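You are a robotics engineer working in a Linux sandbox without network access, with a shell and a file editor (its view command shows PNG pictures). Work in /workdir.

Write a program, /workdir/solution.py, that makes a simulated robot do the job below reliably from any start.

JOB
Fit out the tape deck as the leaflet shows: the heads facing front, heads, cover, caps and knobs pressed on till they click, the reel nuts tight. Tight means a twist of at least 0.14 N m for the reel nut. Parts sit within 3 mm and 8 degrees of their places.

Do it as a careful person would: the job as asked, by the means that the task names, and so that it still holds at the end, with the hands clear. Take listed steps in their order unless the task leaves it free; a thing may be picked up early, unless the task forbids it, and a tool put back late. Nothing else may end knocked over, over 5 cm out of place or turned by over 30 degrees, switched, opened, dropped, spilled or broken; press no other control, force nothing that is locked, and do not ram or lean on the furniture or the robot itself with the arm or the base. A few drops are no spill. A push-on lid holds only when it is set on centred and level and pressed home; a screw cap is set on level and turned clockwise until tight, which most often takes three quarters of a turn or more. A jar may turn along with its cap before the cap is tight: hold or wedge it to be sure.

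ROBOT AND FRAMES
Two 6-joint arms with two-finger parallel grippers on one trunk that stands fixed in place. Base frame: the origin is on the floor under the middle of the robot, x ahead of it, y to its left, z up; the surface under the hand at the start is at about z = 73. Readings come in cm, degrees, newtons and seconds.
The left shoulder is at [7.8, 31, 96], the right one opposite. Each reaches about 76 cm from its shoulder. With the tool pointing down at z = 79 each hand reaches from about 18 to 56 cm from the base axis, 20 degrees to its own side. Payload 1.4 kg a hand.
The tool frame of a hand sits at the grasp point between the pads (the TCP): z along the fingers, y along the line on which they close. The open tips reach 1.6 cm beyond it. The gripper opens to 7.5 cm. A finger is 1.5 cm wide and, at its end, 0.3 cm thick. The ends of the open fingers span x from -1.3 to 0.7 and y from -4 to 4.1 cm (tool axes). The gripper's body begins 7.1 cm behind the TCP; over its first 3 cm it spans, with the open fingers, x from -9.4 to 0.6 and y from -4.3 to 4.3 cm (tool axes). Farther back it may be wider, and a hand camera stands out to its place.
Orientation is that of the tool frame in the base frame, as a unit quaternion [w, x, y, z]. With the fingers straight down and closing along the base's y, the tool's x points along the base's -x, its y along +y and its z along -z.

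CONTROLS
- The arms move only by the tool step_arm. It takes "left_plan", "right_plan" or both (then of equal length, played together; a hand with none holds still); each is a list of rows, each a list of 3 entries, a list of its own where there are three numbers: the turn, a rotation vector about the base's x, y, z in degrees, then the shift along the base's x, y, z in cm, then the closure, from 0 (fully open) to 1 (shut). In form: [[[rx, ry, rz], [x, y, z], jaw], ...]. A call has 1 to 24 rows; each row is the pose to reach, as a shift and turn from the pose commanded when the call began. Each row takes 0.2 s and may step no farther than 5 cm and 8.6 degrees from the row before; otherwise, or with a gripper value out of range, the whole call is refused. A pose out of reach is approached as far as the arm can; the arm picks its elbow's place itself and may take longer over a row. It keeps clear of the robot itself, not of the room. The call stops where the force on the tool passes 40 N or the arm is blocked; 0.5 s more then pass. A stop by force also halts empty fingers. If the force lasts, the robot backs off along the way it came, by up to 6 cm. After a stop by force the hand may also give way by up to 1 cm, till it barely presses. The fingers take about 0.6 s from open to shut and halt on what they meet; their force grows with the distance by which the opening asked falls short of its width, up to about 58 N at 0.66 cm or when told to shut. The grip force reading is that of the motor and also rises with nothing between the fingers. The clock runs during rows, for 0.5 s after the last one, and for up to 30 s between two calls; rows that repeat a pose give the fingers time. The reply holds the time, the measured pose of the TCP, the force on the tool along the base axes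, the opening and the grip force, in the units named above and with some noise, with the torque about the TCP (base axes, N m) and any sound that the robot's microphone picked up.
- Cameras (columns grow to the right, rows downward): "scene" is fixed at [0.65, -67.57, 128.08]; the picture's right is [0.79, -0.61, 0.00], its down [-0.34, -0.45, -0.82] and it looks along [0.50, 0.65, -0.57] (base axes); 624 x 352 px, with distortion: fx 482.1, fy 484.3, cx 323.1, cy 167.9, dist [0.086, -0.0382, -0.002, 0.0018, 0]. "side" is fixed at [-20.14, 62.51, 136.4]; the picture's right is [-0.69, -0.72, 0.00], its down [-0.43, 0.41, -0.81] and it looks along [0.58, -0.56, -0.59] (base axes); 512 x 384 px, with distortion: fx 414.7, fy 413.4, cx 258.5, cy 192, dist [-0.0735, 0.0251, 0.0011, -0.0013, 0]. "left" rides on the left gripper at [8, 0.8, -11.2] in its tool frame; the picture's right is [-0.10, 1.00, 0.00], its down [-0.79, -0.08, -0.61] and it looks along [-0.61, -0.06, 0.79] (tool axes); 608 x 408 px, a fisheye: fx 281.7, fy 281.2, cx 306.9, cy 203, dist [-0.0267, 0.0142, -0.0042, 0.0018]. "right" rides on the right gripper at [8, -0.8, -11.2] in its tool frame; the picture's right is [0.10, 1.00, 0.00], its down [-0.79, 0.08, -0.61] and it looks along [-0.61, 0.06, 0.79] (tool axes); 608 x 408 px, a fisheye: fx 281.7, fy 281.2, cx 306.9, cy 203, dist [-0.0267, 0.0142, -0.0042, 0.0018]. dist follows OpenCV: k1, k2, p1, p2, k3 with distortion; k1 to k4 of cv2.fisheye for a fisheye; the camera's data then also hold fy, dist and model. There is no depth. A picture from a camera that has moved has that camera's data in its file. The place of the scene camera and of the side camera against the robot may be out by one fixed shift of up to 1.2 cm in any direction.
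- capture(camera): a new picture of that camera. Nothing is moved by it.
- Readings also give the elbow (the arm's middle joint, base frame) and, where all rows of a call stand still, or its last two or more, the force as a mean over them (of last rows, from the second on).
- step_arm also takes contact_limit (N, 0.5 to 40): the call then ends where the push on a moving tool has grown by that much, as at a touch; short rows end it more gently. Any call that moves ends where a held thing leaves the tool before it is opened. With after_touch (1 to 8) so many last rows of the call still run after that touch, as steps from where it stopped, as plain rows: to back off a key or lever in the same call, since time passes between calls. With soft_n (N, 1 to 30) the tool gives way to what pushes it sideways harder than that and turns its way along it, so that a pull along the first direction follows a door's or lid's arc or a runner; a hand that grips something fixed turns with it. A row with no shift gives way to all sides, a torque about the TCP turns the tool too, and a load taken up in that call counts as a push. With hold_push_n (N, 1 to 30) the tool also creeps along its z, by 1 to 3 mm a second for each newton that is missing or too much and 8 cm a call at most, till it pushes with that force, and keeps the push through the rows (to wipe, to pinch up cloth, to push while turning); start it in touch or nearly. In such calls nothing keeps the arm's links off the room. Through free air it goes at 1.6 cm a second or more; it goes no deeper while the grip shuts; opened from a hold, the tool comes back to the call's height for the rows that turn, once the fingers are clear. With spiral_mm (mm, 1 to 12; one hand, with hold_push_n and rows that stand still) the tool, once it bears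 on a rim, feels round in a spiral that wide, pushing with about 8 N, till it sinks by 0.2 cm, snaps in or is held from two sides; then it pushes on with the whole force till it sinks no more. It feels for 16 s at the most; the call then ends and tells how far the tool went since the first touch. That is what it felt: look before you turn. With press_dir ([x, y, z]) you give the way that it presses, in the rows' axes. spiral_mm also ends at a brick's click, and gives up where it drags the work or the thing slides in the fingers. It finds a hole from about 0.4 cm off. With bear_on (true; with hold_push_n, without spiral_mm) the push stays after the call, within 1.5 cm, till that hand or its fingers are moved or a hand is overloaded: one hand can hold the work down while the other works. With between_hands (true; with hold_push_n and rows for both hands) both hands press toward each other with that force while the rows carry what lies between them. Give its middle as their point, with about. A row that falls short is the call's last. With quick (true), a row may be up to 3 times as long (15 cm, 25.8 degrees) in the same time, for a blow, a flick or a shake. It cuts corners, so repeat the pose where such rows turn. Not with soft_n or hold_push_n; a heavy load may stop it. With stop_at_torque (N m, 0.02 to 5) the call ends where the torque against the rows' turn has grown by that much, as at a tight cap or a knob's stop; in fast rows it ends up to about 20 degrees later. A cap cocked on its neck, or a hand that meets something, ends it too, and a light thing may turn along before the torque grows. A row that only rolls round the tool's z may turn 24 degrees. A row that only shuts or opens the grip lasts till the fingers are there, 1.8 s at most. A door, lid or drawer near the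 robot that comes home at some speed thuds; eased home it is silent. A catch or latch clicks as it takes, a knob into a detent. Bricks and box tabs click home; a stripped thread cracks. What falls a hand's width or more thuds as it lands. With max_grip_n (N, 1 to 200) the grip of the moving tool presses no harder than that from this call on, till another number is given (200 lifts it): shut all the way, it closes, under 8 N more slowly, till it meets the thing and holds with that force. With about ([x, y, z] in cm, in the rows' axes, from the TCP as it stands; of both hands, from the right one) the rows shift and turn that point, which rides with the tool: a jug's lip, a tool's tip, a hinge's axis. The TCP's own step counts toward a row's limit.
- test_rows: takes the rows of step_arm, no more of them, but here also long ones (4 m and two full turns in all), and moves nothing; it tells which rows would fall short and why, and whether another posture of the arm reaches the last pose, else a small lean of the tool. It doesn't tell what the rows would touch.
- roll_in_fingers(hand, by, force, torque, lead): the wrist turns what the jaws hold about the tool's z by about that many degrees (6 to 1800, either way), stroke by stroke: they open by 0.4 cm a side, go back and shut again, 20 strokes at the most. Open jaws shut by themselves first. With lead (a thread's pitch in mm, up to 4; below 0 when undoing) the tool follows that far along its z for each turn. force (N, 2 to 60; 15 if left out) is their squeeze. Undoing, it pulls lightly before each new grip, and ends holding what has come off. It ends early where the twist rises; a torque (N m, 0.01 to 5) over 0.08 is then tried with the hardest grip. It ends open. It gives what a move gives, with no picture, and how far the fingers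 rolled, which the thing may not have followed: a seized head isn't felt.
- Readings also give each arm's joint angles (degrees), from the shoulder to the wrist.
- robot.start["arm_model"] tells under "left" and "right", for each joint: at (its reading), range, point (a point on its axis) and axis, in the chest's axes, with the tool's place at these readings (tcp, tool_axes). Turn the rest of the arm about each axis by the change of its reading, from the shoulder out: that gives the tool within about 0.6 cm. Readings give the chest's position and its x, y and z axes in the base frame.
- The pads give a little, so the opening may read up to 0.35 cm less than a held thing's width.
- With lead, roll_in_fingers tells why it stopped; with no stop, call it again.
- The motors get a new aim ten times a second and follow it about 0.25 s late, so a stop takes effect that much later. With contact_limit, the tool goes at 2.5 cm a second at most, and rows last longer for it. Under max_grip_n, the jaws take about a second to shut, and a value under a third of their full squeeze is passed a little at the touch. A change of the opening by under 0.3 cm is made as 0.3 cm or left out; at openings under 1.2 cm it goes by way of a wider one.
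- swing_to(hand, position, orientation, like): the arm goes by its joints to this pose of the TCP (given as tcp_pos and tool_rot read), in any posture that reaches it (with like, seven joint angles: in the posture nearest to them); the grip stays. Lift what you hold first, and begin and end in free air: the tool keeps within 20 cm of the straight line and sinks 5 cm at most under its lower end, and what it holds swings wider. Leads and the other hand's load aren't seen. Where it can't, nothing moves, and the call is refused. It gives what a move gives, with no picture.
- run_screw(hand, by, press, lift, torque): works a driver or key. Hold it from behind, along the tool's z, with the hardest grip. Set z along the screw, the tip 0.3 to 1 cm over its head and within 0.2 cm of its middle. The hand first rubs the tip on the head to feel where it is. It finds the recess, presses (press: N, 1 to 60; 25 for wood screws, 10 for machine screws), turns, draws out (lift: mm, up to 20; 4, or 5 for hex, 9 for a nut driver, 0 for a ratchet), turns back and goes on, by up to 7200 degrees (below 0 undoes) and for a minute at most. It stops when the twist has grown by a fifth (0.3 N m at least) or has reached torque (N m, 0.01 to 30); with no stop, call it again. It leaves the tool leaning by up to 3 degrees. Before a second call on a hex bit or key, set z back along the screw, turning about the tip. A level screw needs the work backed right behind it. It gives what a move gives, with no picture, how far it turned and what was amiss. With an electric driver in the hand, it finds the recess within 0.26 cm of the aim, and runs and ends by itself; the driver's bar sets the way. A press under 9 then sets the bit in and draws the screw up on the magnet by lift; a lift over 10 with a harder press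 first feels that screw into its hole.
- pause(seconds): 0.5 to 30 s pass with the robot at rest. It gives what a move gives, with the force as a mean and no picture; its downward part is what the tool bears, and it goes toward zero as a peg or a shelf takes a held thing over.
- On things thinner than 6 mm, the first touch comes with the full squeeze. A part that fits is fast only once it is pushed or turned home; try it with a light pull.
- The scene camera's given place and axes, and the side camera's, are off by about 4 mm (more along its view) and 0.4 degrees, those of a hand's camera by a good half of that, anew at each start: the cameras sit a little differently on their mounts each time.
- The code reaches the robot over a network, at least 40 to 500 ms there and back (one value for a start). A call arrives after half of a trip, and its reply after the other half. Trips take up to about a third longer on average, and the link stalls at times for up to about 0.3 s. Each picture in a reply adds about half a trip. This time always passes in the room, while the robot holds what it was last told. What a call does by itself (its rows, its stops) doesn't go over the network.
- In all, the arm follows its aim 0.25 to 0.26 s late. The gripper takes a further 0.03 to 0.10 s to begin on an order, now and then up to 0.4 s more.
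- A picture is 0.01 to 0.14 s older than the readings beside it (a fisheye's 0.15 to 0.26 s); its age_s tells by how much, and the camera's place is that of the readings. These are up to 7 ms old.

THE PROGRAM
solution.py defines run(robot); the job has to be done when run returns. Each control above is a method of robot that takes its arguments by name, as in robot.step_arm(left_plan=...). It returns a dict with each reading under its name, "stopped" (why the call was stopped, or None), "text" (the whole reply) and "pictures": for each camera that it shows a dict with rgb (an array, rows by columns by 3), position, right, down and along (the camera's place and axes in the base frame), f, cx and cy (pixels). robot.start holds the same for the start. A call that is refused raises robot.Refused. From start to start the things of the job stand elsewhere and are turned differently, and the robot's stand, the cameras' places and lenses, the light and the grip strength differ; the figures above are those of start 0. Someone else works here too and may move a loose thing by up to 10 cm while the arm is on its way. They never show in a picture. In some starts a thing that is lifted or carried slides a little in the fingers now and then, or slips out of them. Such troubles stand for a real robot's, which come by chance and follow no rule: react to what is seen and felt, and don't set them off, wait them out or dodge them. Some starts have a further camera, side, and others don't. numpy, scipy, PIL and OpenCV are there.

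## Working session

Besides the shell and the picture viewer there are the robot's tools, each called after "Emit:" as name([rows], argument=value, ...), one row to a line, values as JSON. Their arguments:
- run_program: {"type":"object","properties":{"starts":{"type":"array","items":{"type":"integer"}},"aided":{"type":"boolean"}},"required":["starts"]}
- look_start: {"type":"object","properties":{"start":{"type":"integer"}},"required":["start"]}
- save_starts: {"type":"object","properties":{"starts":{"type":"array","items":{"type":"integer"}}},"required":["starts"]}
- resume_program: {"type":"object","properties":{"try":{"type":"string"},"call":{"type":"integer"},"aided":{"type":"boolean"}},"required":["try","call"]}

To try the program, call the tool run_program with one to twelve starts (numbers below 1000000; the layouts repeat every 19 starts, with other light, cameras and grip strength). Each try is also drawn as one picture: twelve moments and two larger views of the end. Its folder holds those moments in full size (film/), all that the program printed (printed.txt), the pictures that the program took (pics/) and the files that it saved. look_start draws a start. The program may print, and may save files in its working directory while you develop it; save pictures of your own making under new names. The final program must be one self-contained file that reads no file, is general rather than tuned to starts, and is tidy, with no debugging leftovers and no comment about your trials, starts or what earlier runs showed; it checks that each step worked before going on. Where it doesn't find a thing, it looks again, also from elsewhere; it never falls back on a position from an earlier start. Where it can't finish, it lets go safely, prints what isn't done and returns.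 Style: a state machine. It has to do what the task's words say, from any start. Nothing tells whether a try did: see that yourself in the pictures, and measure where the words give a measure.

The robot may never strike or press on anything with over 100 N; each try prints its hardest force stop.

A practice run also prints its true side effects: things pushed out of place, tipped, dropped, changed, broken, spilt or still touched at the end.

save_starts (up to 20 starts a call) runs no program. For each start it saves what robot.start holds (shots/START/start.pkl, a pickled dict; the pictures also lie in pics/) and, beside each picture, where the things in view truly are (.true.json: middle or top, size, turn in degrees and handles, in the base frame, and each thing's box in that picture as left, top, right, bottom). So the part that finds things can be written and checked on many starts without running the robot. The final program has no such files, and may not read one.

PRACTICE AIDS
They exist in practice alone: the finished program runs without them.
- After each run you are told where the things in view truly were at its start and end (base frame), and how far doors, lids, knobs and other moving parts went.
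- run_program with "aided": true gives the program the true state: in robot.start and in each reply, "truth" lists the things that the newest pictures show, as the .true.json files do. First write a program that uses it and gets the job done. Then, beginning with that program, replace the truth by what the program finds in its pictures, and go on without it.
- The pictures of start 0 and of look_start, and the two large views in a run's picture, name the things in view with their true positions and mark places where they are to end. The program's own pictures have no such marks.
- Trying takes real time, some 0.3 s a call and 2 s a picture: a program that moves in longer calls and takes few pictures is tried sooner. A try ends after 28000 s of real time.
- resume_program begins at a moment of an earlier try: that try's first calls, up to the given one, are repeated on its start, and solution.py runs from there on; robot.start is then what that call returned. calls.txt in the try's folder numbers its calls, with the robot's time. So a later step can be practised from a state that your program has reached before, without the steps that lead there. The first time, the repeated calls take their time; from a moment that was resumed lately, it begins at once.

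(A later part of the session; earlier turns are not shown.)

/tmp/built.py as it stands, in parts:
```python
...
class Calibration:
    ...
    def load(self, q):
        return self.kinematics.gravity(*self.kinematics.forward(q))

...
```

```bash
cd /workdir; cat src/i_planning.py
```

```text
# ---------------------------------------------------------------------------------------------- room to move

# The table and the mat are sunk a little here, since the fingers have to come near them.
ROOM = Thing('room', Shape(blocks=[(*TABLE_X, *TABLE_Y, -5, TABLE_Z - 0.3), (*MAT.blocks[0, :2].ravel(), -5, -0.3),
                                   (-60, -52.0, -4, 40, -5, 90), (-60, -50.5, -4, 4, -5, 90), (-30, 30, 20, 40, -5, 27)],
                           step=50), np.eye(4))
TRUNK = Shape([(5.5, 78, 101, 6, y) for y in (-30, 30)], [(-9, 16, -42, 42, 78, 88)], step=50)  # in the base frame
BULK = Shape(blocks=[(-9.4, 10.2, -4.3, 4.3, -24, -6), (-6.4, 0.7, -4.6, 4.6, -6, 1.5)], step=50)  # of a hand, in its tool's frame
REEL_ROOM = Shape([(6.6, -0.3, 1.9)], step=50)  # what is left to a reel on its stand, which tips at a touch
LOWEST_CORNERS = np.array([(0.7, 0, 1.55), (-0.45, 0, 1.55), (-9.4, 0, -6.6), (10.5, 0, -11.1)])


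def balls(points, radius):
    points = np.reshape(points, (-1, 3))
    return np.c_[points, np.full(len(points), radius)]


def finger_balls():
    """Small balls along the faces of a finger whose inner face is at y = 0."""
    parts = []
    for (a, b), step in zip(itertools.pairwise(np.array(FINGER)), (0.35, 0.7, 1.0)):
        for z, far, inner, outer in a + np.outer(spread(0, 1, step / (a[0] - b[0])), b - a):
            parts.append(balls(grid(spread(far, FINGER_NEAR, step), (inner, outer), (z,)), 0.25 * (step - 0.35)))
    return np.vstack(parts)


FINGER_BALLS = finger_balls()
PALM_BALLS = np.vstack([balls(grid(spread(-8.7, 0, 1.25), spread(-3.6, 3.6, 1.2), (-7.2, -8.4, -9.6)), 0.9),
                        balls(grid(spread(-2, 7.5, 1.0), (-0.6, 0.6), (-12.6,)), 1.0),
                        balls(grid((8.0, 9.5), (-1.3, 0, 1.3), (-12.1, -13.0)), 1.0), balls(grid((8.5,), (-1.3, 0, 1.3), (-11.3,)), 1.0),
                        balls(grid((-4.4,), (0,), (-12, -14.5, -17)), 3.4)])


def arm_balls(arm, q, opening):
    """Balls that fill the hand and the forearm at some joint angles, as rows of a place in the world and a radius."""
    tool, points, _ = arm.calibration.frames(q)
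    finger = FINGER_BALLS + (0, opening / 2, 0, 0)
    hand, wrist = np.vstack([finger, finger * (1, -1, 1, 1), PALM_BALLS]), apply(tool, (-4.4, 0, -16.6))
    return np.vstack([np.c_[apply(tool, hand[:, :3]), hand[:, 3]], balls(wrist + 5.5 * unit(points[4] - wrist), 3.8),
                      balls(points[3], 4.5), balls(np.linspace(points[2], points[3], 6), 3.5)])


def clearance(filling, things, most=2.0):
    """The gap between a set of balls and the nearest of the things, up to a most."""
    for thing in things:
        near = filling[length(filling[:, :3] - thing.centre) < thing.shape.radius + filling[:, 3] + most]
        if len(near):
            most = min(most, (thing.distances(near[:, :3]) - near[:, 3]).min())
    return most


def obstacles(arm, *but):
    things = [t for t in arm.bench.things + arm.bench.unseen if t not in but]
    things = [Thing('reel', REEL_ROOM, t.pose) if t.kind is REELS and stand_under(t) else t for t in things]
    return things + [ROOM, Thing('trunk', TRUNK, arm.calibration.base())]


def other_hand(arm, lift=0.0):
    return [Thing('hand', BULK, pose(lift * EZ) @ other.tool) for other in arm.bench.arms if other is not arm]


def strain(arm, tools):
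    """How awkward each of an array of tool poses is for an arm; infinite where it can't take it."""
    q, room = arm.calibration.joints(tools)
    wrist = np.degrees(q[:, 4:] - arm.calibration.kinematics.limits[4:].mean(1)) / (75, 130)
    return np.where(room > 1.5, np.interp(room, (1.5, 4, 10), (2.5, 0.7, 0)) + 0.7 * length(wrist) ** 2, np.inf)


def way_to(arm, tool, load=None):
    """Joint angles through which the arm gets to a tool pose clear of all things, as low as may be, or None.

    The load is what the hand holds, as a thing whose pose is given in the tool's frame.
    """
    things, opening = obstacles(arm) + other_hand(arm), max(arm.opening, (1 - arm.closure) * FULL_OPENING)
    kinematics = arm.calibration.kinematics

    def gap(q):
        carried = [balls(apply(arm.calibration.frames(q)[0] @ load.pose, load.shape.skin), 0)] if load else []
        return clearance(np.vstack([arm_balls(arm, q, opening), *carried]), things)

    def raised(q, height):
        at, points, axes = kinematics.forward(q)
        slope = cross(axes[1], at[:3, 3] - points[1])[2]
        return tuple(np.clip(np.add(q, (0, height / slope, 0, 0, 0, 0)), *(kinematics.limits + (DEGREE, -DEGREE)).T))

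    def margin(q, most):
        at = kinematics.forward(q)[0]
        return min([most] + [0.8 * free - 0.1 + 0.1 * most * length(difference(at, end) * LEVERS) for end, free in ends])

    @functools.cache
    def clear(a, b, most):
        steps = np.linspace(a, b, 2 + int(abs(np.subtract(b, a)).max() / (3.5 * DEGREE)))[1:]
        return all(gap(q) > margin(q, most) for q in [*steps[2::4], *steps])

    start, goal = map(tuple, kinematics.solve([arm.reading, arm.calibration.reading(tool)])[0])
    ends = [(kinematics.forward(q)[0], gap(q)) for q in (start, goal)]
    rises = sorted(itertools.product((1, 4, 9, 15), repeat=2), key=sum)
    for way in [[goal]] + [[raised(start, a), raised(goal, b), goal] for a, b in rises]:
        if all(clear(a, b, 1.5) for a, b in reversed(list(itertools.pairwise([start, *way])))):
            return np.array(way)
    limits = kinematics.limits + np.outer((2, 2, 2, 2, 4, 2), (DEGREE, -DEGREE))
    limits[2, 0] = 35 * DEGREE
    ways = (explore(start, goal, limits, functools.partial(clear, most=most)) for most in (1.5, 0.6))
    return next((np.array(way) for way in ways if way), None)


def explore(start, goal, limits, clear):
    """Corners of a way between two sets of joint angles, found by growing a tree of clear steps from each; or None."""
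    random, trees = np.random.default_rng(0), [{start: [start]}, {goal: [goal]}]
    for count in range(600):
        tree, other = trees[::1 if count % 2 else -1]
        root = list(tree)[random.integers(len(tree))]
        aim = np.array(next(iter(other))) - root
        step = random.normal(0, random.uniform(3, 14) * DEGREE, 6) * (0.7, 0.7, 1, 1.5, 1.5, 1.5)
        step += aim * random.uniform(0, 0.5, 6) * (count % 3 > 0)
        corner = tuple(np.clip(root + step, *limits.T))
        if clear(root, corner):
            tree[corner] = tree[root] + [corner]
            nearest = min(other, key=lambda q: length(np.subtract(q, corner)))
            if clear(corner, nearest):
                corners, way = (tree[corner] + other[nearest][::-1])[::1 if count % 2 else -1], [start]
                while way[-1] != goal:
                    ahead = corners[corners.index(way[-1]) + 1:]
                    way.append(next((q for q in ahead[:0:-1] if clear(way[-1], q)), ahead[0]))
                return way[1:]
    return None


def easiest(arm, tools, costs, opening, gap, things):
    """Those of an array of tool poses that an arm can take with a gap to the things, the cheapest first."""
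    costs = costs + strain(arm, tools)
    for k in np.argsort(costs)[:200]:
        if np.isfinite(costs[k]) and clearance(arm_balls(arm, arm.calibration.joints(tools[k])[0][0], opening), things) > gap:
            yield tools[k]


def viewpoint(arm, place, distance, unlike=(), screens=(), slant=20):
    """A tool pose from which the arm's camera sees a place past some screens, and otherwise than from some eye points, or None."""
    tools, costs, eye = [], [], arm.calibration.mount[:3, 3]
    for swivel, tilt, lean in itertools.product(range(-80, 81, 20), range(-30, 41, 10), (-25, 0, 25)):
        axes = hand_axes(heading(place - arm.foot) + swivel, tilt) @ turn(EX, lean)
        back = axes @ unit(np.array([0.33, 0, -1]))
        cost = ((angle_between(back, EZ) - slant) / 18) ** 2 + abs(lean) / 50
        cost += sum(4 * math.exp(-(angle_between(back, other - place) / 22) ** 2) for other in unlike)
        for farther in (0, 3, 6, 10, 15):
            tools.append(pose(place + (distance + farther) * back - axes @ eye, axes))
            costs.append(cost + 0.22 * farther)
    around = place + circle(0.9, 0, 1)[:, :3]
    things = obstacles(arm) + (other_hand(arm) + other_hand(arm, 4.0)) * bool(screens)
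    clear = easiest(arm, np.array(tools), costs, FULL_OPENING, 1.6, things)
    rated = [(sum(t.hides(apply(tool, eye), around, 0.1).mean() for t in screens) + 0.005 * k, tool)
             for k, tool in zip(range(40 if screens else 1), clear)]
    return min([*rated, (0.7, None)], key=first)[1]


# ---------------------------------------------------------------------------------------------- planning grasps

PLAY, REEL_PLAY = 0.8, 2.1  # by how much the fingers open wider than a part, at the least
SWEEP_ROOM = 0.5  # what the hand's body needs beside it to draw a head over its slot
RISE = 3.5  # how far hand and part move away from a place before they travel
# Where a held part's middle may be in the tool's frame, and what that costs
BITES = [((0.1, 0, 1.05), 0.0), ((0.35, 0, 1.25), 0.15), ((0.1, 0, 1.5), 0.5), ((0.0, 0, 1.8), 1.3)]


@dataclass
class Grasp:
    tool: np.ndarray  # in the part's frame
    width: float
    cost: float


def pinches(middle, closing, width, angles, cost=0.0):
    """Grasps that close along an axis through a point, from directions round that axis."""
    start = -EZ if closing[2] == 0 else EX
    axes = [turn(closing, angle) @ np.c_[cross(closing, start), closing, start] for angle in angles]
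    return [Grasp(pose(middle - r @ bite, r), width, cost + extra) for r in axes for bite, extra in BITES]


@functools.cache
def grasps_of(kind):
    shape, all_round = kind.shape, range(0, 360, 10)
    if shape is REEL:
        return [Grasp(pose((-5.6, 0, 0.6), np.c_[side * EY, side * EZ, EX]), 1.2, 0.0) for side in (-1, 1)]
    if shape is HEAD:
        sides = [((0, 0, 0.95), EX, 1.96, 0.0), ((0, -0.2, 0.98), EY, 1.97, 0.4), ((0, 0, 0.655), EZ, 2.61, 1.0)]
        return [g for middle, axis, width, cost in sides for sign in (-1, 1) for g in pinches(middle, sign * axis, width, all_round, cost)]
    if shape is COVER:
        return [g for sign in (-1, 1) for g in pinches((0, 0, 2.1), sign * EY, 3.18, all_round)]
    radius = shape.high[0]
    ends = [z for r, z0, z1, _, _ in shape.drums if r > radius - 0.05 for z in (z0, z1)]
    by_the_ends = [g for sign in (-1, 1) for g in pinches(shape.centre, sign * EZ, shape.high[2] - shape.low[2], (0,), 1.0)]
    return pinches((0, 0, (min(ends) + max(ends)) / 2), EY, 2 * radius, all_round) + by_the_ends


@dataclass
class Site:
    """A place where a part is or may be put, with the poses that are as good as one another there."""
    part: Thing
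    rise: float = 0.0  # how far it has to go straight up to come free
    seat: object = None  # the Seat, if the part is to stay there
    tilts: tuple = (0,)  # of a reel
    drops: tuple = (0,)  # from how far above it may be let slide into place

    def __post_init__(self):
        kind, at = self.part.kind, self.part.pose
        spins = np.arange(0, 360, 5 if kind is REELS else 15) if kind.round else (0,)
        flips = (0, 180) if kind.reversible and not self.seat and kind is not REELS else (0,)
        choices = list(itertools.product(spins, flips, self.tilts, self.drops))
        self.poses = np.array([at @ pose(drop * EZ, turn(EZ, spin)) @ moved(np.eye(4), spin=flip * DEGREE * EX, about=kind.shape.centre)
                               @ moved(np.eye(4), spin=tilt * DEGREE * EY, about=(0, 0, 0.6) if self.seat else (-STAND.high[0], 0, 0))
                               for spin, flip, tilt, drop in choices])
        self.costs = np.array([(tilt / 9) ** 2 * (4 if self.seat else 1) + 0.5 * drop for _, _, tilt, drop in choices])
        self.floor = at[2, 3] if at[2, 2] > 0.99 and self.rise else apply(at, kind.shape.skin)[:, 2].min()


@dataclass
class Stop:
    """How a hand stands at a site, and by which shifts it comes and goes there, empty and loaded."""
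    site: Site
    pose: np.ndarray  # the part's
    tool: np.ndarray
    opening: float
    empty_way: list
    loaded_way: list
    cost: float


@dataclass
class Leg:
    """One carry of a part."""
    arm: Arm
    grasp: Grasp
    start: Stop
    end: Stop


def rough_costs(arm, site, grasps):
    """What each pose of a site (rows) with each grasp (columns) costs, but for the things around."""
    tools = site.poses[:, None] @ np.array([g.tool for g in grasps])
    costs, tools = np.full(tools.shape[:2], np.inf), tools.reshape(-1, 4, 4)
    if site.part.kind is REELS:  # a stretched arm is too unsteady to get its fingers round a reel's rim
        extra = np.interp(arm.calibration.joints(tools)[0][:, 2] / DEGREE, (38, 55), (3.0, 0))
    else:
        heights = (tools[:, 2, :3] @ LOWEST_CORNERS.T + tools[:, 2, 3:]) - site.floor
        tilts = np.degrees(np.arctan2(-tools[:, 2, 0], -tools[:, 2, 2]))
        extra = np.interp(heights[:, :2].min(1), (0.15, 0.35), (0.8, 0)) + 3 * abs(tools[:, 2, 1]) + ((tilts - 12) / 50) ** 2
        extra += np.interp(tilts, (40, 60), (0, 3)) * (site.seat is not None and site.part.shape is HEAD)
        overhang = 2.5 if site.seat else 4.5 * (site.floor > PLATE_Z - 0.3)
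        extra[(heights[:, :2].min(1) < 0.15) | (heights.min(1) < -overhang) | (abs(tools[:, 2, 1]) > 0.2)] = np.inf
    fit = np.isfinite(extra)
    if fit.any():
        lifted = pose(max(RISE, site.rise + 1) * EZ) @ tools[fit]
        costs.ravel()[fit] = extra[fit] + np.maximum(strain(arm, tools[fit]), 0.8 * strain(arm, lifted))
    return costs + site.costs[:, None]


def tightness(gap):
    return np.interp(gap, (-0.2, 0.1, 0.3, 0.6), (7, 2, 0.6, 0), left=np.inf)


def stop_at(arm, site, at, grasp, part):
    """Works out the room that a hand has at a site where it holds the part at a pose, and its ways there."""
    tool, things, own = at @ grasp.tool, obstacles(arm, part), Thing(part.name, part.shape, at)
    least, spare = (grasp.width + REEL_PLAY, 0.7) if part.kind is REELS and not site.seat else (grasp.width + PLAY, 0.8)

    def empty(shift, opening=least):
        return arm_balls(arm, arm.calibration.joints(pose(shift) @ tool)[0][0], opening)

    def loaded(shift):
        return np.vstack([empty(shift, grasp.width), balls(apply(at, part.shape.skin) + shift, 0)])

    def best(ways, filling, own):
        rated = []
        for way in ways:
            fillings = [filling(s) for a, b in itertools.pairwise([0 * EZ, *way]) for s in np.linspace(a, b, 4)[1:] if length(s) > 0.9]
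            gaps = [min(clearance(filled, things, 0.6), clearance(filled, own, 0.4) + 0.25) for filled in fillings]
            worst = strain(arm, np.array([pose(s) @ tool for s in way])).max()
            cost = tightness(min(gaps)) + 0.3 * bool(rated) + 0.4 * max(worst - here, 0)
            rated.append((cost, way))
            if cost < 0.7:
                break
        return min(rated, key=first)

    def gap_with(more):
        return min(clearance(empty(shift, least + more), things, 0.5) for shift in [0 * EZ, *empty_way[:-1]])

    hand = empty(0 * EZ)
    gap = clearance(hand, things)
    if site.seat and part.shape is HEAD:
        gap = min(gap, clearance(hand[2 * len(FINGER_BALLS):], things) - SWEEP_ROOM)
    if gap < -0.2:
        return Stop(site, at, tool, 0, [], [], np.inf)
    things, here = [t for t in things if clearance(hand, [t], 9 + part.shape.radius) < 9 + part.shape.radius], strain(arm, tool)[0]
    slants = [[RISE * (EZ + 0.4 * side)] for side in (0 * EX, EX, -EX, -EY, EY)]
    back = unit(tool[:3, 2] * (-1, -1, 0))
    if part.kind is REELS:
        sideways = [[3 * back, 3 * back + RISE * EZ], [3 * back + EZ], [2 * back + 0.5 * EZ, 2.5 * back + RISE * EZ]]
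        empty_cost, empty_way = best(sideways, empty, [])
    else:
        empty_cost, empty_way = best([slants[0], [RISE * unit(EZ - 2 * tool[:3, 2])], *slants[1:]], empty, [own])
    if site.rise:
        loaded_cost, loaded_way = 0, [max(RISE * (site.seat is None), site.rise + 1) * EZ]
    else:
        loaded_cost, loaded_way = best(slants, loaded, [])
    wanted = min(gap, gap_with(0)) - 0.01
    wider = next((more for more in (spare, spare / 2) if gap_with(more) > wanted), 0)
    cost = max(tightness(gap), empty_cost, loaded_cost) + 0.3 * (spare - wider)
    return Stop(site, at, tool, min(least + wider, FULL_OPENING), empty_way, loaded_way, cost)


def route(arms, part, sites, shunned):
    """The cheapest carries from the first site to the second, by way of any of the others, and their cost.

    Tool poses like the shunned ones, which have failed before, cost more.
    """
    grasps, stops = grasps_of(part.kind), {}
    costs = [np.array([rough_costs(arm, site, grasps) + 0.25 for arm in arms]) for site in sites]
    for site, cost in zip(sites[:2], costs):
        tools = site.poses[:, None] @ np.array([g.tool for g in grasps])
        for tool in shunned:
            cost += 1.5 * np.exp(-np.sum((tools - tool)[..., :3, :] ** 2 * (4, 4, 4, 0.1), axis=(2, 3)))
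    least, own = np.array([c.min(1) for c in costs]), np.array([g.cost for g in grasps]) + 2.5
    for _ in range(500):
        to_go = np.where(np.arange(len(sites)) == 1, 0, np.inf)
        for _ in range(3 if len(sites) > 2 else 1):
            arrivals = least + to_go[:, None, None]
            departures = least + arrivals.min(0) + own
            to_go = np.minimum(to_go, departures.min((1, 2)))
        if not np.isfinite(to_go[0]):
            break
        keys, here = [], 0
        while here != 1 and len(keys) < 8:
            a, g = np.unravel_index(np.argmin(departures[here]), least.shape[1:])
            there = np.argmin(arrivals[:, a, g])
            keys, here = keys + [(s, a, np.argmin(costs[s][a, :, g]), g) for s in (here, there)], there
        if here == 1 and all(key in stops for key in keys):
            return [Leg(arms[k[1]], grasps[k[3]], stops[k], stops[end]) for k, end in zip(keys[::2], keys[1::2])], to_go[0]
        for s, a, v, g in set(keys) - set(stops):
            stop = stops[s, a, v, g] = stop_at(arms[a], sites[s], sites[s].poses[v], grasps[g], part)
            costs[s][a, v, g] += stop.cost - 0.25
            least[s, a, g] = costs[s][a, :, g].min()
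    return None, np.inf


def free_sites(bench, part, apart):
    """Sites on the mat and on the deck's plate, so far apart, where a part can be put down to be taken anew."""
    kind, size = part.kind, min(part.shape.high[:2])
    places = grid(spread(-40, 40, 1), spread(-12, 12, 1), (0,)).reshape(-1, 3)
    places[:, 2] = floor_heights(places, [bench.deck])
    things = [t for t in bench.things if t is not part]
    rims = abs(abs(apply(inverse(bench.deck.pose), places)[:, :2]) - DECK.high[:2])
    standing = [Thing('posts', POSTS_ONLY, t.pose) if t is bench.deck else t for t in things]
    free = np.min([t.distances(places + 1.3 * EZ) for t in standing], axis=0)
    free = np.minimum(free, np.where(places[:, 2] > 0, rims.min(1) + 1.5, bench.deck.distances(places)))
    spots = []
    for k in np.argsort(-free):
        if free[k] > size + 2 and len(spots) < 72 / apart and all(length(places[k] - other) > apart for other in spots):
            spots.append(places[k])
    upset = abs(part.pose[2, 2]) < 0.5 or part.pose[2, 2] < 0 and not kind.reversible
    undersides = {HEAD: (EX, -EX, EY), COVER: (-EZ, EY)}.get(part.shape, (-EZ, EX) if upset else (-EZ,))
    sites = []
    for spot, underside in itertools.product(spots, undersides):
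        for direction in (0,) if kind.round and underside[2] else range(0, 360, 30):
            lying = Thing(part.name, part.shape, resting(part.shape, underside, spot, spot[2], direction), kind)
            skin = apply(lying.pose, part.shape.skin)
            if (floor_heights(skin, [bench.deck]) == spot[2]).all() and clearance(balls(skin + 1.5 * EZ, 0), things) > 1:
                sites.append(Site(lying))
    return sites


def site_of(part):
    """The site where a loose part is."""
    rise, tilts = (3.5, (2, 5, 8, 11, 14)) if part.kind is REELS else (1.0, (0,))
    return Site(part, rise=rise * bool(stand_under(part)), tilts=tilts)


def pull_for(bench, part, goal):
    """The shift along the mat that best frees an upright part which stands too near a reel to be taken well; else None."""
    def carries(shift):
        return route(bench.arms, part, [Site(Thing(part.name, part.shape, pose(shift) @ part.pose, part.kind)), goal], [])

    away = min([(part.centre - t.centre) * (1, 1, 0) for t in bench.parts if t.kind is REELS], key=length, default=99 * EX)
    if length(away) > 11.5 or part.pose[2, 2] < 0.99:
        return None
    legs, cost = carries(0 * EX)
    if legs and legs[0].start.cost < 1.2:
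        return None
    skin, things = apply(part.pose, part.shape.skin) + 0.2 * EZ, [t for t in bench.things if t is not part]
    shifts = [far * turn(EZ, angle) @ unit(away) for angle in range(-60, 61, 30) for far in (2.3, 3.5)]
    shifts = [shift for shift in shifts if clearance(balls(skin + np.array([[0.5 * shift], [shift]]), 0), things) > 0.7]
    return min([(cost - 1, None)] + [(carries(shift)[1] + 0.1 * length(shift), shift) for shift in shifts], key=first)[1]


def clearing_for(bench, reel, goal):
    """The carries that best take a nut out of the way of the hand that is to take a reel; None if no nut is in its way."""
    nut = min((p for p in bench.parts if p.kind is NUTS), key=lambda p: length(p.centre - reel.centre), default=None)

    def cost_with_nut(at):
        before, nut.pose = nut.pose, at
        cost = route(bench.arms, reel, [site_of(reel), goal], [])[1]
        nut.pose = before
        return cost

    without = np.inf if nut is None else cost_with_nut(pose(-50 * EZ))
    if without == np.inf or cost_with_nut(nut.pose) < without + 0.8:
        return None
    sites = [site for site in free_sites(bench, nut, 6) if site.floor < 1 and cost_with_nut(site.part.pose) < without + 0.3]
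    return min([(None, np.inf)] + [route(bench.arms, nut, [site_of(nut), site], []) for site in sites], key=second)[0]


def touch_pose(arm, part, point, pull=0 * EX):
    """A tool pose in which the shut fingers' lowest edge is on a point of a part's top, with room for a pull; or None."""
    choices, things = list(itertools.product(range(0, 360, 15), range(20, 51, 5))), obstacles(arm, part)
    tools = np.array([pose(point + 0.4 * EZ, hand_axes(*choice)) @ pose(-LOWEST_CORNERS[0]) for choice in choices])
    for tool in easiest(arm, tools, [tilt / 40 for _, tilt in choices], 0, 0.5, things):
        if list(easiest(arm, (pose(pull) @ tool)[None], 0, 0, 0.5, things)):
            return pose(-0.4 * EZ) @ tool
    return None


def plan(bench, part, start, goal, shunned):
    """The carries that take a part from one site to another, or None."""
    legs, cost = route(bench.arms, part, [start, goal], shunned)
    for apart, too_dear in ((6, 7), (2, 20)):
        if cost > too_dear and part.kind is not REELS:
            legs, cost = min((legs, cost), route(bench.arms, part, [start, goal, *free_sites(bench, part, apart)], shunned), key=second)
    note('plan', part.name, round(cost, 1), [(l.arm.side, l.grasp.width, describe(l.start), describe(l.end)) for l in legs or []])  # dev
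    return legs


# ---------------------------------------------------------------------------------------------- the leaflet

@dataclass(eq=False)
class Seat:
    """Where a part belongs on the deck."""
    name: str
    kind: Kind
    place: tuple  # x, y and z in the deck's frame
    entry: float  # how far above that the part meets its post or slot
    clicks: bool = False
    done: bool = False

    def pose(self, bench):
        return bench.deck.pose @ pose(self.place)

    def site(self, bench):
        options = dict(tilts=(0, 2, 4), drops=(0.2, 0.7, 1.2)) if self.kind is REELS else {}
        return Site(Thing(self.name, self.kind.shape, self.pose(bench), self.kind), self.entry, self, **options)


def leaflet():
    """The steps in their order; within a step the order is free."""
    sides, roller_posts = ('left', 'right'), {'pinch': PINCH_POST, 'left guide': GUIDE_POSTS[0], 'right guide': GUIDE_POSTS[1]}
    return [[Seat(kind.name, kind, (*slot, 0.8), 0.65, True) for kind, slot in zip(HEADS, SLOTS)],
            [Seat('capstan sleeve', SLEEVES, (*CAPSTAN, 0.4), 1.8)],
            [Seat(f'{name} roller', PINCH_ROLLERS if name == 'pinch' else GUIDE_ROLLERS, (*post, 0.3 if name == 'pinch' else 0.4), 2.8)
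             for name, post in roller_posts.items()],
            [Seat(f'cap of the {name} roller', CAPS, (*post, 2.05), 1.15, True) for name, post in roller_posts.items()],
            [Seat('head cover', COVERS, (*SLOTS[1], 0), 1.8, True)],
            [Seat(f'knob {k + 1}', KNOBS, (*post, 0.4), 1.1, True) for k, post in enumerate(KNOB_POSTS)],
            [Seat(f'{side} reel table', REEL_TABLES, (*at, 0.3), 4.4) for side, at in zip(sides, SPINDLES)],
            [Seat(f'{name} reel', REELS, (*at, 1.9), 2.8) for name, at in zip(('full', 'empty'), SPINDLES)],
            [Seat(f'{side} reel nut', NUTS, (*at, 3.1), 1.6) for side, at in zip(sides, SPINDLES)]]
```

```bash
cd /workdir; python - <<'E'
from PIL import Image, ImageDraw
import glob,os,json
d='runs/024_start2102/pics/'
fs=sorted(glob.glob(d+'*.png'),key=lambda f:int(os.path.basename(f).split('_')[0]))
sel=[f for f in fs if 460<=int(os.path.basename(f).split('_')[0])<=494]
W=Image.new('RGB',(608*3,408*3))
for i,f in enumerate(sel[:9]):
    im=Image.open(f).convert('RGB'); ImageDraw.Draw(im).text((5,5),os.path.basename(f),fill=(255,255,0))
    j=json.load(open(f[:-4]+'.json')); print(os.path.basename(f), j['position'], j['along'])
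    W.paste(im,(608*(i%3),408*(i//3)))
W.save('v/a.png')
E
cat src/g_arm.py
```

```text
460_left.png [33.9, 26.62, 90.56] [0.6133, -0.0685, -0.7869]
465_left.png [33.8, 26.23, 86.82] [0.6122, -0.0773, -0.7869]
468_left.png [26.93, 39.23, 90.94] [0.5618, 0.2632, -0.7842]
473_left.png [26.62, 39.26, 90.03] [0.568, 0.2653, -0.7791]
475_left.png [38.88, 38.95, 102.3] [0.5933, -0.1464, -0.7916]
480_left.png [29.57, 26.64, 82.59] [0.9367, 0.2881, -0.1992]
490_left.png [39.28, 38.69, 98.74] [0.5966, -0.137, -0.7907]
492_left.png [47.81, 26.43, 96.48] [0.0539, 0.7395, -0.671]
494_left.png [40.49, 43.25, 93.72] [0.6169, -0.0563, -0.7851]


# ---------------------------------------------------------------------------------------------- the arms

ROW_SHIFT, ROW_TURN, JOINT_STEP, MOST_ROWS = 4.6, 8.0, 12.0, 24
JOINT_STIFFNESS = np.array([300, 300, 300, 48, 48, 20])  # N m per radian


def rows_for(way):
    return max(length(way[:3]) / ROW_SHIFT, length(way[3:]) / DEGREE / ROW_TURN)


def camera_pose(picture):
    return pose(picture['position'], square_axes([picture['right'], picture['down'], picture['along']]))


def hand_axes(direction, tilt):
    """The tool's axes with the fingers closing level and pointing down, but tilted toward a heading."""
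    return turn(EZ, direction) @ turn(EY, -tilt) @ np.diag([-1.0, 1.0, -1.0])


class Arm:
    """One arm with its camera. It takes and gives true poses in the world."""

    def __init__(self, robot, side, bench):
        start = robot.start
        self.robot, self.side, self.bench = robot, side, bench
        self.closure, self.hand_side = 0.0, 1 if side == 'left' else -1
        self.sounds, self.parked = '', False
        self.note(start)
        self.aim = self.reading
        kinematics = Kinematics(start['arm_model'][side], pose(start['chest position'], square_axes(start['chest axes'])))
        self.calibration = Calibration(kinematics, inverse(self.reading) @ camera_pose(start['pictures'][side]))

    def note(self, reply):
        w, x, y, z = reply[f'{self.side}_tool_rot']
        self.reading = pose(reply[f'{self.side}_tcp_pos'], Rotation.from_quat([x, y, z, w]).as_matrix())
        self.opening, self.reply = reply[f'{self.side}_gripper_width'], reply
        self.sounds += str(reply.get('heard') or '')

    @property
    def tool(self):
        return self.calibration.tool(self.reading)

    @property
    def foot(self):
        return apply(self.calibration.base(), self.calibration.kinematics.points[0])

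    @property
    def stretched(self):
        """Whether the elbow is so straight that the joints' friction may read as a collision."""
        return self.calibration.kinematics.solve(self.reading)[0][0, 2] < 35 * DEGREE

    def felt(self, name):  # dev
        return self.calibration.base()[:3, :3] @ self.reply[f'{self.side}_{name}']  # dev
  # dev
    def pressing(self, tool, point, force):
        """The pose to aim at so that the soft joints push with a force (N) at a point while the tool stays at a pose."""
        _, points, axes = self.calibration.frames(self.calibration.joints(tool)[0][0])
        levers = cross(axes, point - points)
        give = levers @ force / 100 / JOINT_STIFFNESS
        return moved(tool, give @ levers, give @ axes, point)

    def play(self, rows, **options):
        """Plays rows of shifts and rotation vectors (radians) in the base frame."""
        plan = [[np.degrees(row[3:]).round(3).tolist(), row[:3].round(3).tolist(), float(self.closure)] for row in rows]
        self.note(self.robot.step_arm(**{f'{self.side}_plan': plan}, **options))
        return self.reply

    def follow(self, path, origin, **options):
        """Plays a path of readings, in as few calls as may be, as rows that count from an origin."""
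        while path:
            rows = np.array([difference(p, origin) for p in path[:MOST_ROWS]])
            jumps = np.nonzero(length(np.diff(rows[:, 3:], axis=0)) > 8.5 * DEGREE)[0]
            count = jumps[0] + 1 if len(jumps) else len(rows)
            reply = self.play(rows[:count], **options)
            if reply['stopped'] or 'out of reach' in reply['text']:
                self.aim = self.reading
                return False
            self.aim = origin = path[count - 1]
            path = path[count:]
        return True

    def move(self, *tools, pace=1.0, steady=False, wait=False, **options):
        """Moves in straight lines through true poses, if wanted after waiting for the fingers.

        The rows count from where the arm reads, which makes up for its lag; if steady, from where it last aimed.
        """
        path = [self.aim if steady else self.reading]
        for reading in map(self.calibration.reading, tools):
            way, last = difference(reading, path[-1]), path[-1]
            count = math.ceil(max(rows_for(way), 0.01) / pace)
            path += [moved(last, *np.split(way * (k + 1) / count, 2)) for k in range(count)]
        return self.follow(path[not wait:], path[0], **options)

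    def swing(self, way):
        """Moves through sets of joint angles with each joint turning evenly between them, so that none meets its end."""
        kinematics = self.calibration.kinematics
        corners = [kinematics.solve(self.reading)[0][0], *way]
        path = []
        for a, b in zip(corners, corners[1:]):
            fine = [kinematics.forward(a + (b - a) * f)[0] for f in np.linspace(0, 1, 17)]
            least = abs(b - a).max() / 16 / (JOINT_STEP * DEGREE) + 1e-6
            cost = np.cumsum([0] + [max(least, rows_for(difference(q, p))) for p, q in itertools.pairwise(fine)])
            shares = np.interp(np.linspace(0, cost[-1], math.ceil(cost[-1] * 1.03) + 1)[1:], cost, np.linspace(0, 1, 17))
            path += [kinematics.forward(a + (b - a) * f)[0] for f in shares]
        return self.follow(path + path[-1:], self.reading)

    def miss(self, tool, points):
        """How far the worst of some points in the tool's frame is from where a pose of the tool would have it."""
        return np.max(length(apply(self.tool, points) - apply(tool, points)))

    def settle(self, tool, tolerance, tries, points=TIP):
        """Corrects what the soft joints leave over."""
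        for _ in range(tries):
            if self.miss(tool, points) > tolerance:
                self.move(tool)

    def set_opening(self, opening):
        """Sets the opening that the fingers take with the next move."""
        self.closure = float(np.clip(1 - opening / FULL_OPENING, 0, 1))

    def open_to(self, opening, **options):
        self.set_opening(opening)
        self.play([np.zeros(6)], **options)

    def picture(self):
        """A view from where the camera is believed to be."""
        tool = self.tool
        time.sleep(0.2)  # a picture is a little older than the call that takes it
        return View(self.robot.capture(camera=self.side)['pictures'][self.side], tool @ self.calibration.mount, tool, hand_at(self.opening))

    def look(self, more=(), loaded=False):
        """A view, put in its place by the marks on mat and deck if it shows enough of them past the things and some more.

        An arm that presses on something bends, so nothing is learnt about it then.
        """
        bench, calibration = self.bench, self.calibration
        doubt = calibration.doubt(self.reading) + loaded * 4 * calibration.SCATTER
        for _ in range(2):
            view = self.picture()
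            fix = locate_surely(view, doubt, bench.things + list(more), bench.deck.pose, bench.deck_doubt)
            view.placed, view.trusted = fix.sound(), fix.sound() or fix.on_mat[1] + fix.on_deck[1] < 60
            if view.trusted:
                break
        note('   look', self.side, view.placed, fix.on_mat, fix.on_deck, difference(fix.camera @ inverse(calibration.mount) @ pose(TIP), view.tool @ pose(TIP))[:3])  # dev
        if view.placed:
            view.camera, view.tool = fix.camera, fix.camera @ inverse(calibration.mount)
            bench.deck.pose, bench.deck_doubt = fix.deck, fix.deck_doubt + DECK_DRIFT
            if not loaded:
                calibration.learn(self.reading, fix.camera, fix.information)
        balance(view, bench.things + list(more))
        return view

    def find_bearings(self):
        """Finds the camera's mount, the deck and, for the first arm, the mat, from where the open hand is."""
        bench, calibration = self.bench, self.calibration
        calibration.restart(np.eye(4))
        view = self.picture()
        mount, share = fit_mount(view, calibration.mount, self.opening)
        if share > 0.55:
            calibration.mount, view.camera = mount, view.tool @ mount
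        fix = find_deck(view, calibration.doubt(self.reading))
        if fix is None:
            return False
        if bench.deck is None:
            view.camera, view.tool = fix.camera, fix.camera @ inverse(calibration.mount)
            bench.deck = Thing('deck', DECK, inverse(find_mat(view, fix.deck)) @ fix.deck)
        stand = bench.deck.pose @ inverse(fix.deck)
        turned = np.kron(np.eye(2), stand[:3, :3])
        calibration.restart(stand)
        calibration.learn(self.reading, stand @ fix.camera, turned @ fix.information @ turned.T)
        return True


DECK_DRIFT = np.diag([0.02, 0.02, 0.03 * DEGREE]) ** 2


class Bench:
    """What is known of the things on the table."""

    def __init__(self):
        self.deck, self.deck_doubt = None, np.diag([0.2, 0.2, 0.5 * DEGREE]) ** 2
        self.parts, self.arms = [], []
        self.unseen = []  # where there may be things that aren't known yet

    @property
    def things(self):
        return [self.deck] + self.parts
```

View /workdir/v/a.png

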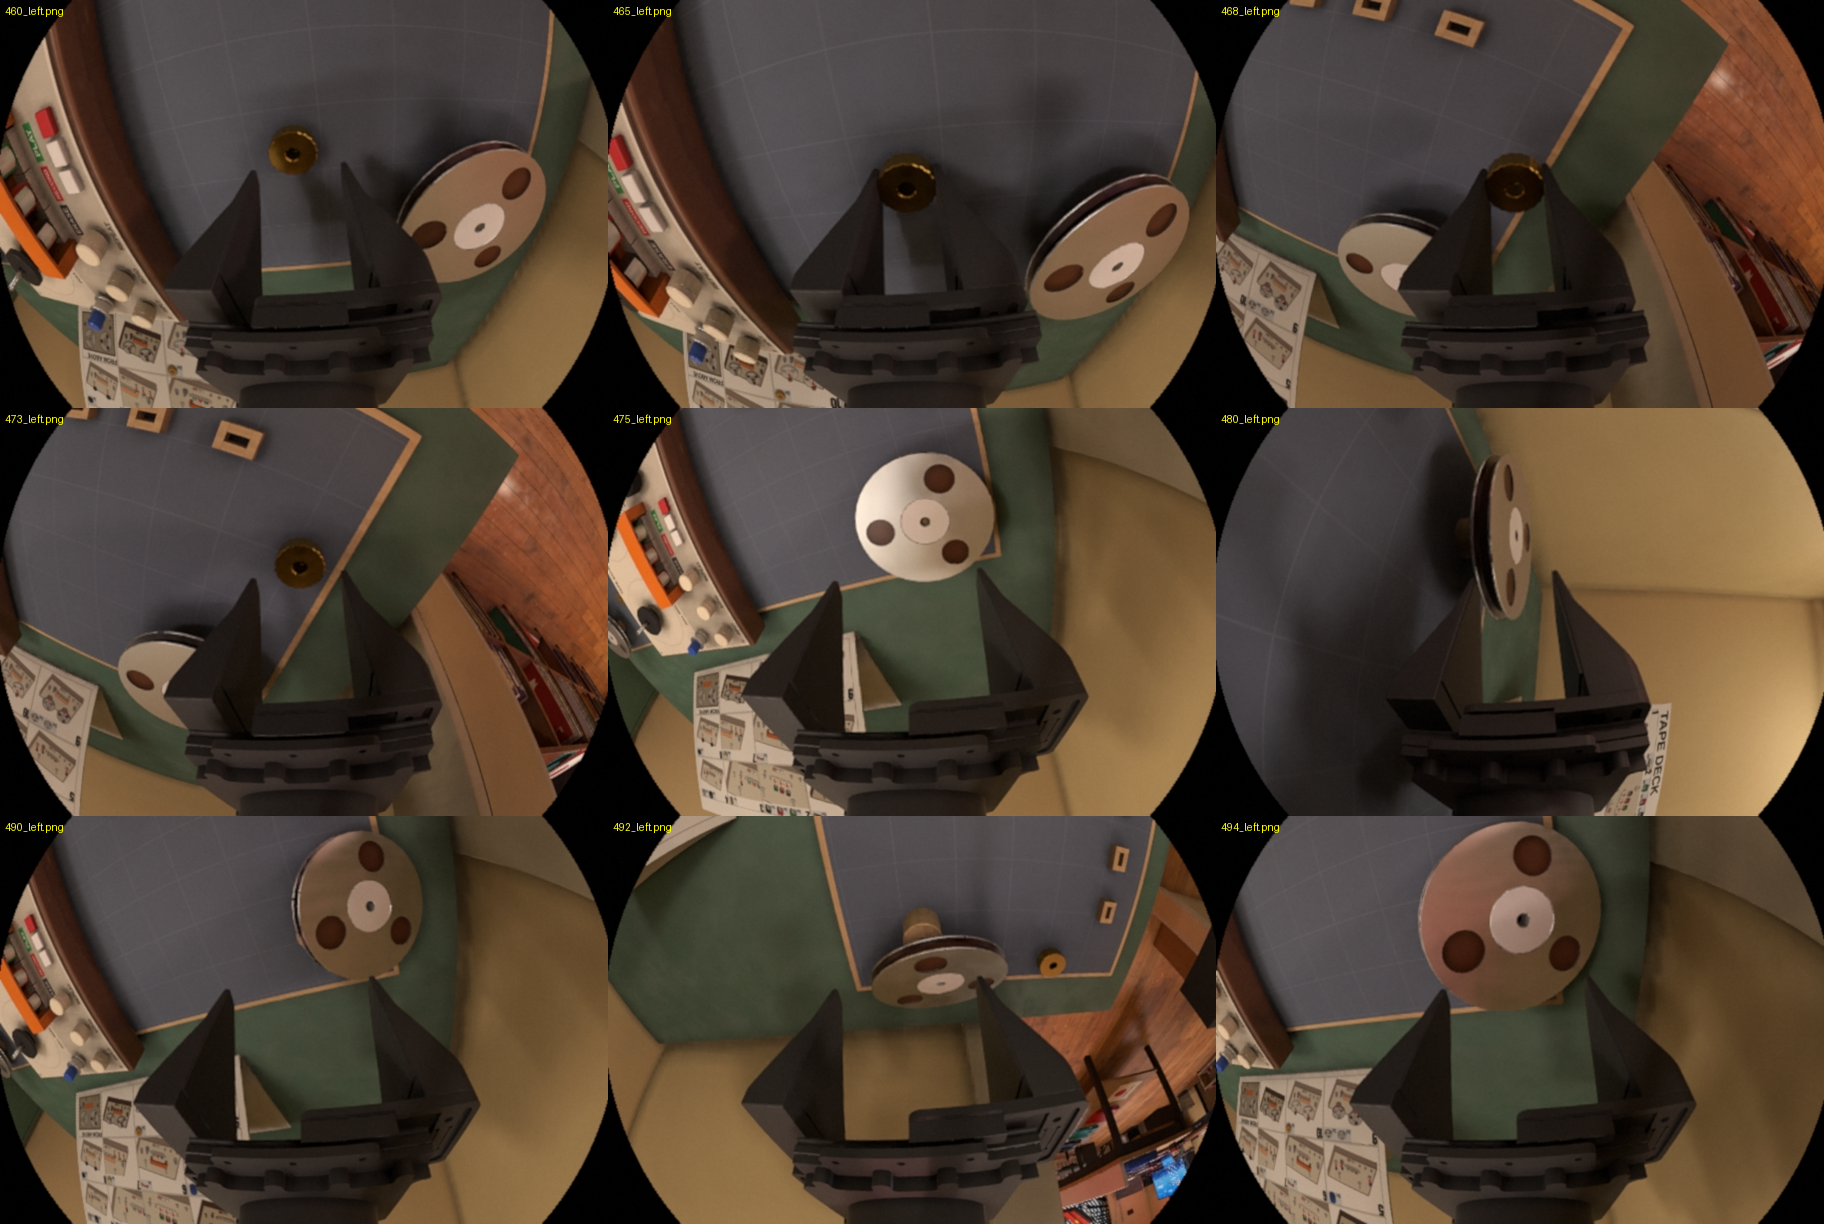

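```bash
cd /workdir; for r in runs/02[0-3]_start2064 runs/02[0-3]_start2083; do echo $r; ls $r | head -12 | tr '\n' ' '; grep -n -A22 "PLAN full reel" $r/printed.txt | tail -26 | cut -c1-220; done; sed -n 1,214p src/d_pictures.py
```

```text
runs/023_start2064
calls.pkl calls.txt film film.png log.txt pics printed.txt solution.py source.py states.pkl runs/023_start2083
calls.pkl calls.txt film film.png log.txt pics printed.txt solution.py source.py states.pkl 

# ---------------------------------------------------------------------------------------------- pictures

def sample(image, pixels):
    """An image's values at fractional pixels, given in an array of any shape."""
    flat = np.reshape(pixels, (-1, 2)).astype(np.float32)
    padded = np.vstack([flat, np.zeros((-len(flat) % 1024 + 1024, 2), np.float32)]).reshape(-1, 1024, 2)
    values = cv2.remap(image, padded, None, cv2.INTER_LINEAR).reshape(-1, *image.shape[2:])
    return values[:len(flat)].reshape(pixels.shape[:-1] + image.shape[2:])


def doubled(directions):
    """Directions in a picture with their angles doubled, so that opposite ones are the same."""
    x, y = directions.T
    return np.c_[x * x - y * y, 2 * x * y]


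class View:
    """A hand camera's picture, with the poses of the camera and the hand."""

    def __init__(self, picture, camera, tool, fingers):
        self.camera, self.tool, self.fingers = camera, tool, fingers
        self.focal = np.array([picture['f'], picture['fy']])
        self.middle = np.array([picture['cx'], picture['cy']])
        self.lens = np.r_[picture['dist'][3::-1], 1.0]
        rgb = np.asarray(picture['rgb'])
        self.colour = cv2.GaussianBlur(rgb.astype(np.float32), (0, 0), 0.6)
        rows, columns = np.nonzero(cv2.blur(rgb.max(2), (5, 5)) > 25)
        rim = np.percentile(np.hypot(columns - self.middle[0], rows - self.middle[1]), 99.95)
        lit = np.zeros(rgb.shape[:2], np.uint8)
        cv2.circle(lit, tuple(int(c) for c in self.middle), int(rim) - 3, 1, -1)
        self.lit = cv2.erode(lit, np.ones((7, 7), np.uint8), borderValue=0)
        self.grains, self.muted, self.white = {}, np.zeros((*rgb.shape[:2], 2), np.float32), np.zeros(3)
        self.placed = False  # by the marks that it shows
        self.trusted = True  # unless those marks aren't where they should be

    @property
    def eye(self):
        return self.camera[:3, 3]

    @property
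    def hand(self):
        return Thing('hand', self.fingers, self.tool)

    def in_hand(self):
        """The same view with the tool's frame for its world."""
        view = copy.copy(self)
        view.camera, view.tool = inverse(self.tool) @ self.camera, np.eye(4)
        return view

    def pixels(self, points):
        x = (points - self.eye) @ self.camera[:3, :3]
        off_axis = np.hypot(x[..., 0], x[..., 1]) + 1e-9
        angle = np.arctan2(off_axis, x[..., 2])
        return x[..., :2] * (angle * np.polyval(self.lens, np.minimum(angle, 1.5) ** 2) / off_axis)[..., None] * self.focal + self.middle

    def rays(self, pixels):
        m = (pixels - self.middle) / self.focal
        bent = np.linalg.norm(m, axis=-1, keepdims=True) + 1e-9
        angle = bent
        for _ in range(5):
            angle = bent / np.polyval(self.lens, np.minimum(angle, 1.5) ** 2)
        return np.concatenate([m * np.sin(angle) / bent, np.cos(angle)], axis=-1) @ self.camera[:3, :3].T

    def shows(self, points, things=(), margin=0.12):
        """Which points lie in the picture, hidden neither by the hand nor by one of the things."""
        shown = sample(self.lit, self.pixels(points)) > 0
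        for thing, grown in [(self.hand, margin)] + [(t, -0.03) for t in self.blockers(points[shown], things)]:
            shown[shown] = ~thing.hides(self.eye, points[shown], grown)
        return shown

    def blockers(self, points, things):
        """Those of the things that may stand in the way to some of the points."""
        if not len(things) or not len(points):
            return []
        centres, radii = np.array([t.centre for t in things]) - self.eye, np.array([t.shape.radius for t in things])
        ahead = centres @ unit(points - self.eye).T
        in_line = length(centres) ** 2 - ahead.max(1).clip(0) ** 2 < radii ** 2
        return list(itertools.compress(things, in_line & (length(centres) - radii < length(points - self.eye).max())))

    def tints(self, points):
        """The colours at points, against the mat's."""
        return self.tints_at(self.pixels(points))

    def tints_at(self, pixels):
        return np.log(sample(self.colour, pixels) + 10) @ TINTS.T - self.white

    def shifted(self, points, shifts):
        """About where some points that lie close together show, for each of several shifts of them all."""
        middle = points.mean(0)
        return self.pixels(points) + (self.pixels(middle + shifts) - self.pixels(middle))[:, None]

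    def crossings(self, edges):
        """Where edges lie in the picture, and their directions there."""
        pixels = self.pixels(edges[:, :3])
        return pixels, unit(self.pixels(edges[:, :3] + 0.02 * edges[:, 3:6]) - pixels)

    def match(self, edges, reach):
        """Looks across each edge, so many pixels to either side, for its true place in the picture.

        Rows of six look for any change of colour. Rows of ten also name the mix of red, green and blue that is
        higher on the edge's left, and whether it is a thin line. Returns the normals of the planes through the
        eye in which the edges were found, and a weight for each, which is zero where there was none.
        """
        pixels, along = self.crossings(edges)
        across = np.c_[along[:, 1], -along[:, 0]]
        steps = np.arange(-reach - 2.5, reach + 2.6, 0.5)
        line = pixels[:, None] + steps[:, None] * across[:, None]
        profile = sum(sample(self.colour, line + a * along[:, None]) for a in (-1, 0, 1)) / 3
        brightness = profile.mean((1, 2))[:, None] + 25
        if edges.shape[1] == 6:
            response = length(profile[:, 6:-2] - profile[:, 2:-6]) / 1.7
        else:
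            p = np.einsum('nkc,nc->nk', profile, edges[:, 6:9])
            response = np.where(edges[:, 9:] > 0, 1.4 * (2 * p[:, 4:-4] - p[:, :-8] - p[:, 8:]), p[:, 6:-2] - p[:, 2:-6])
        before, here, after = (response[:, k:k + response.shape[1] - 2] / brightness for k in range(3))
        steps = steps[5:-5]
        peaks = np.where((here >= before) & (here >= after) & (here > 0.05), np.minimum(here, 0.3) + 0.1 * here, 0)
        best = np.arange(len(edges)), np.argmax(peaks * np.exp(-0.5 * (steps / reach) ** 2), axis=1)
        shift = steps[best[1]] + 0.25 * (before - after)[best] / np.minimum((before - 2 * here + after)[best], -1e-6)
        found = pixels + shift.clip(-reach - 1, reach + 1)[:, None] * across
        return unit(cross(self.rays(found), edges[:, 3:6])), np.minimum(1, peaks[best] / 0.15)

    def misfit(self, points, normals):
        """How many pixels points lie off their planes, and how that changes per cm of their motion."""
        offset = points - self.eye
        slope = normals * (self.focal[0] / length(offset))[:, None]
        return np.sum(slope * offset, axis=1), slope

    def mute(self, edges):
        """Takes edges that are known to be there out of the grain."""
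        edges = edges[self.shows(edges[:, :3])]
        ends = [self.pixels(edges[:, :3] + side * edges[:, 3:6]) for side in (-0.35, 0.35)]
        for a, b, direction in zip(*np.round(ends).astype(int), doubled(unit(ends[1] - ends[0]))):
            cv2.line(self.muted, a, b, direction, 4)

    def grain(self, blur):
        """The direction of the picture's edges as a field of doubled angles, of length 0 (no edge) to 1."""
        if blur not in self.grains:
            image = np.sqrt(cv2.GaussianBlur(self.colour, (0, 0), 0.5) + 10)
            gx, gy = (cv2.Sobel(image, -1, *d, scale=1 / 8) for d in ((1, 0), (0, 1)))
            xx, yy, xy = (gx * gx).mean(2), (gy * gy).mean(2), (gx * gy).mean(2)
            field = np.dstack([yy - xx, -2 * xy]) / (xx + yy + 0.15 ** 2)[..., None]
            field *= 1 - np.sum(unit(field) * self.muted, axis=2, keepdims=True).clip(0) ** 4
            self.grains[blur] = cv2.GaussianBlur(field, (0, 0), blur) if blur else field
        return self.grains[blur]

    def corners(self):
        """How many edges of different directions meet about each pixel."""
        strength = length(self.grain(0))
        return cv2.GaussianBlur(strength ** 2, (0, 0), 8) - length(cv2.GaussianBlur(self.grain(0) * strength[..., None], (0, 0), 8))

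    def support(self, edges, shifts, blur):
        """How well the picture bears out edges, summed over them, for each of several shifts of the whole."""
        return np.einsum('snc,nc->s', sample(self.grain(blur), self.shifted(edges[:, :3], shifts)), doubled(self.crossings(edges)[1]))


def robust_weights(misfit, scale):
    return 1 / (1 + (misfit / scale) ** 2) ** 2 / scale ** 2


def seen_edges(shape, at, view, things):
    edges = placed(at, shape.outline(apply(inverse(at), view.eye)))
    return edges[view.shows(edges[:, :3], things)]


def support(shape, at, views, things=(), shifts=NO_SHIFT, blur=0):
    """How well the views bear out a shape at a pose (0 to 1), for each shift. What is barely in sight gets little."""
    total, count = np.zeros(len(shifts)), 0
    for view in views:
        edges = seen_edges(shape, at, view, things)
        if len(edges):
            total += view.support(edges, shifts, blur)
            count += len(edges)
    return total / (count + 15)


def refine(shape, at, views, freedom, things=(), reaches=(2.5, 1.5, 1.5), expected=None):
    """Fits a shape's pose to its edges in the views.

    The columns of freedom are the ways in which the pose may differ from the expected one: shifts and spins about
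    the shape's middle, each of the size that is to be reckoned with.
    """
    expected = at if expected is None else expected
    pivot = apply(expected, shape.centre)

    def pose_at(amounts):
        motion = freedom @ amounts
        return moved(expected, motion[:3], motion[3:], pivot)

    amounts = np.linalg.pinv(freedom) @ np.r_[apply(at, shape.centre) - pivot, difference(at, expected)[3:]]
    for reach in reaches:
        at, matches = pose_at(amounts), []
        for view in views:
            edges = seen_edges(shape, at, view, things)
            if len(edges):
                matches.append((view, apply(inverse(at), edges[:, :3]), *view.match(edges, reach)))
        for scale in np.geomspace(max(0.5, reach / 2), 0.5, 4):
            at, information, pull = pose_at(amounts), np.eye(len(amounts)), -amounts
            for view, own, normals, weights in matches:
                points = apply(at, own)
                misfit, slope = view.misfit(points, normals)
                jacobian = np.c_[slope, cross(points - apply(at, shape.centre), slope)] @ freedom
                weighted = jacobian.T * weights * robust_weights(misfit, scale) * 0.25
                information, pull = information + weighted @ jacobian, pull - weighted @ misfit
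            amounts = amounts + np.linalg.solve(information, pull)
    return pose_at(amounts)


def freedom_of(shifts=(), spins=()):
    """The matrix for refine from shifts (cm) and spins (rotation vectors in degrees)."""
    return np.array([np.r_[s, 0, 0, 0] for s in shifts] + [np.r_[0, 0, 0, np.radians(s)] for s in spins]).T
```

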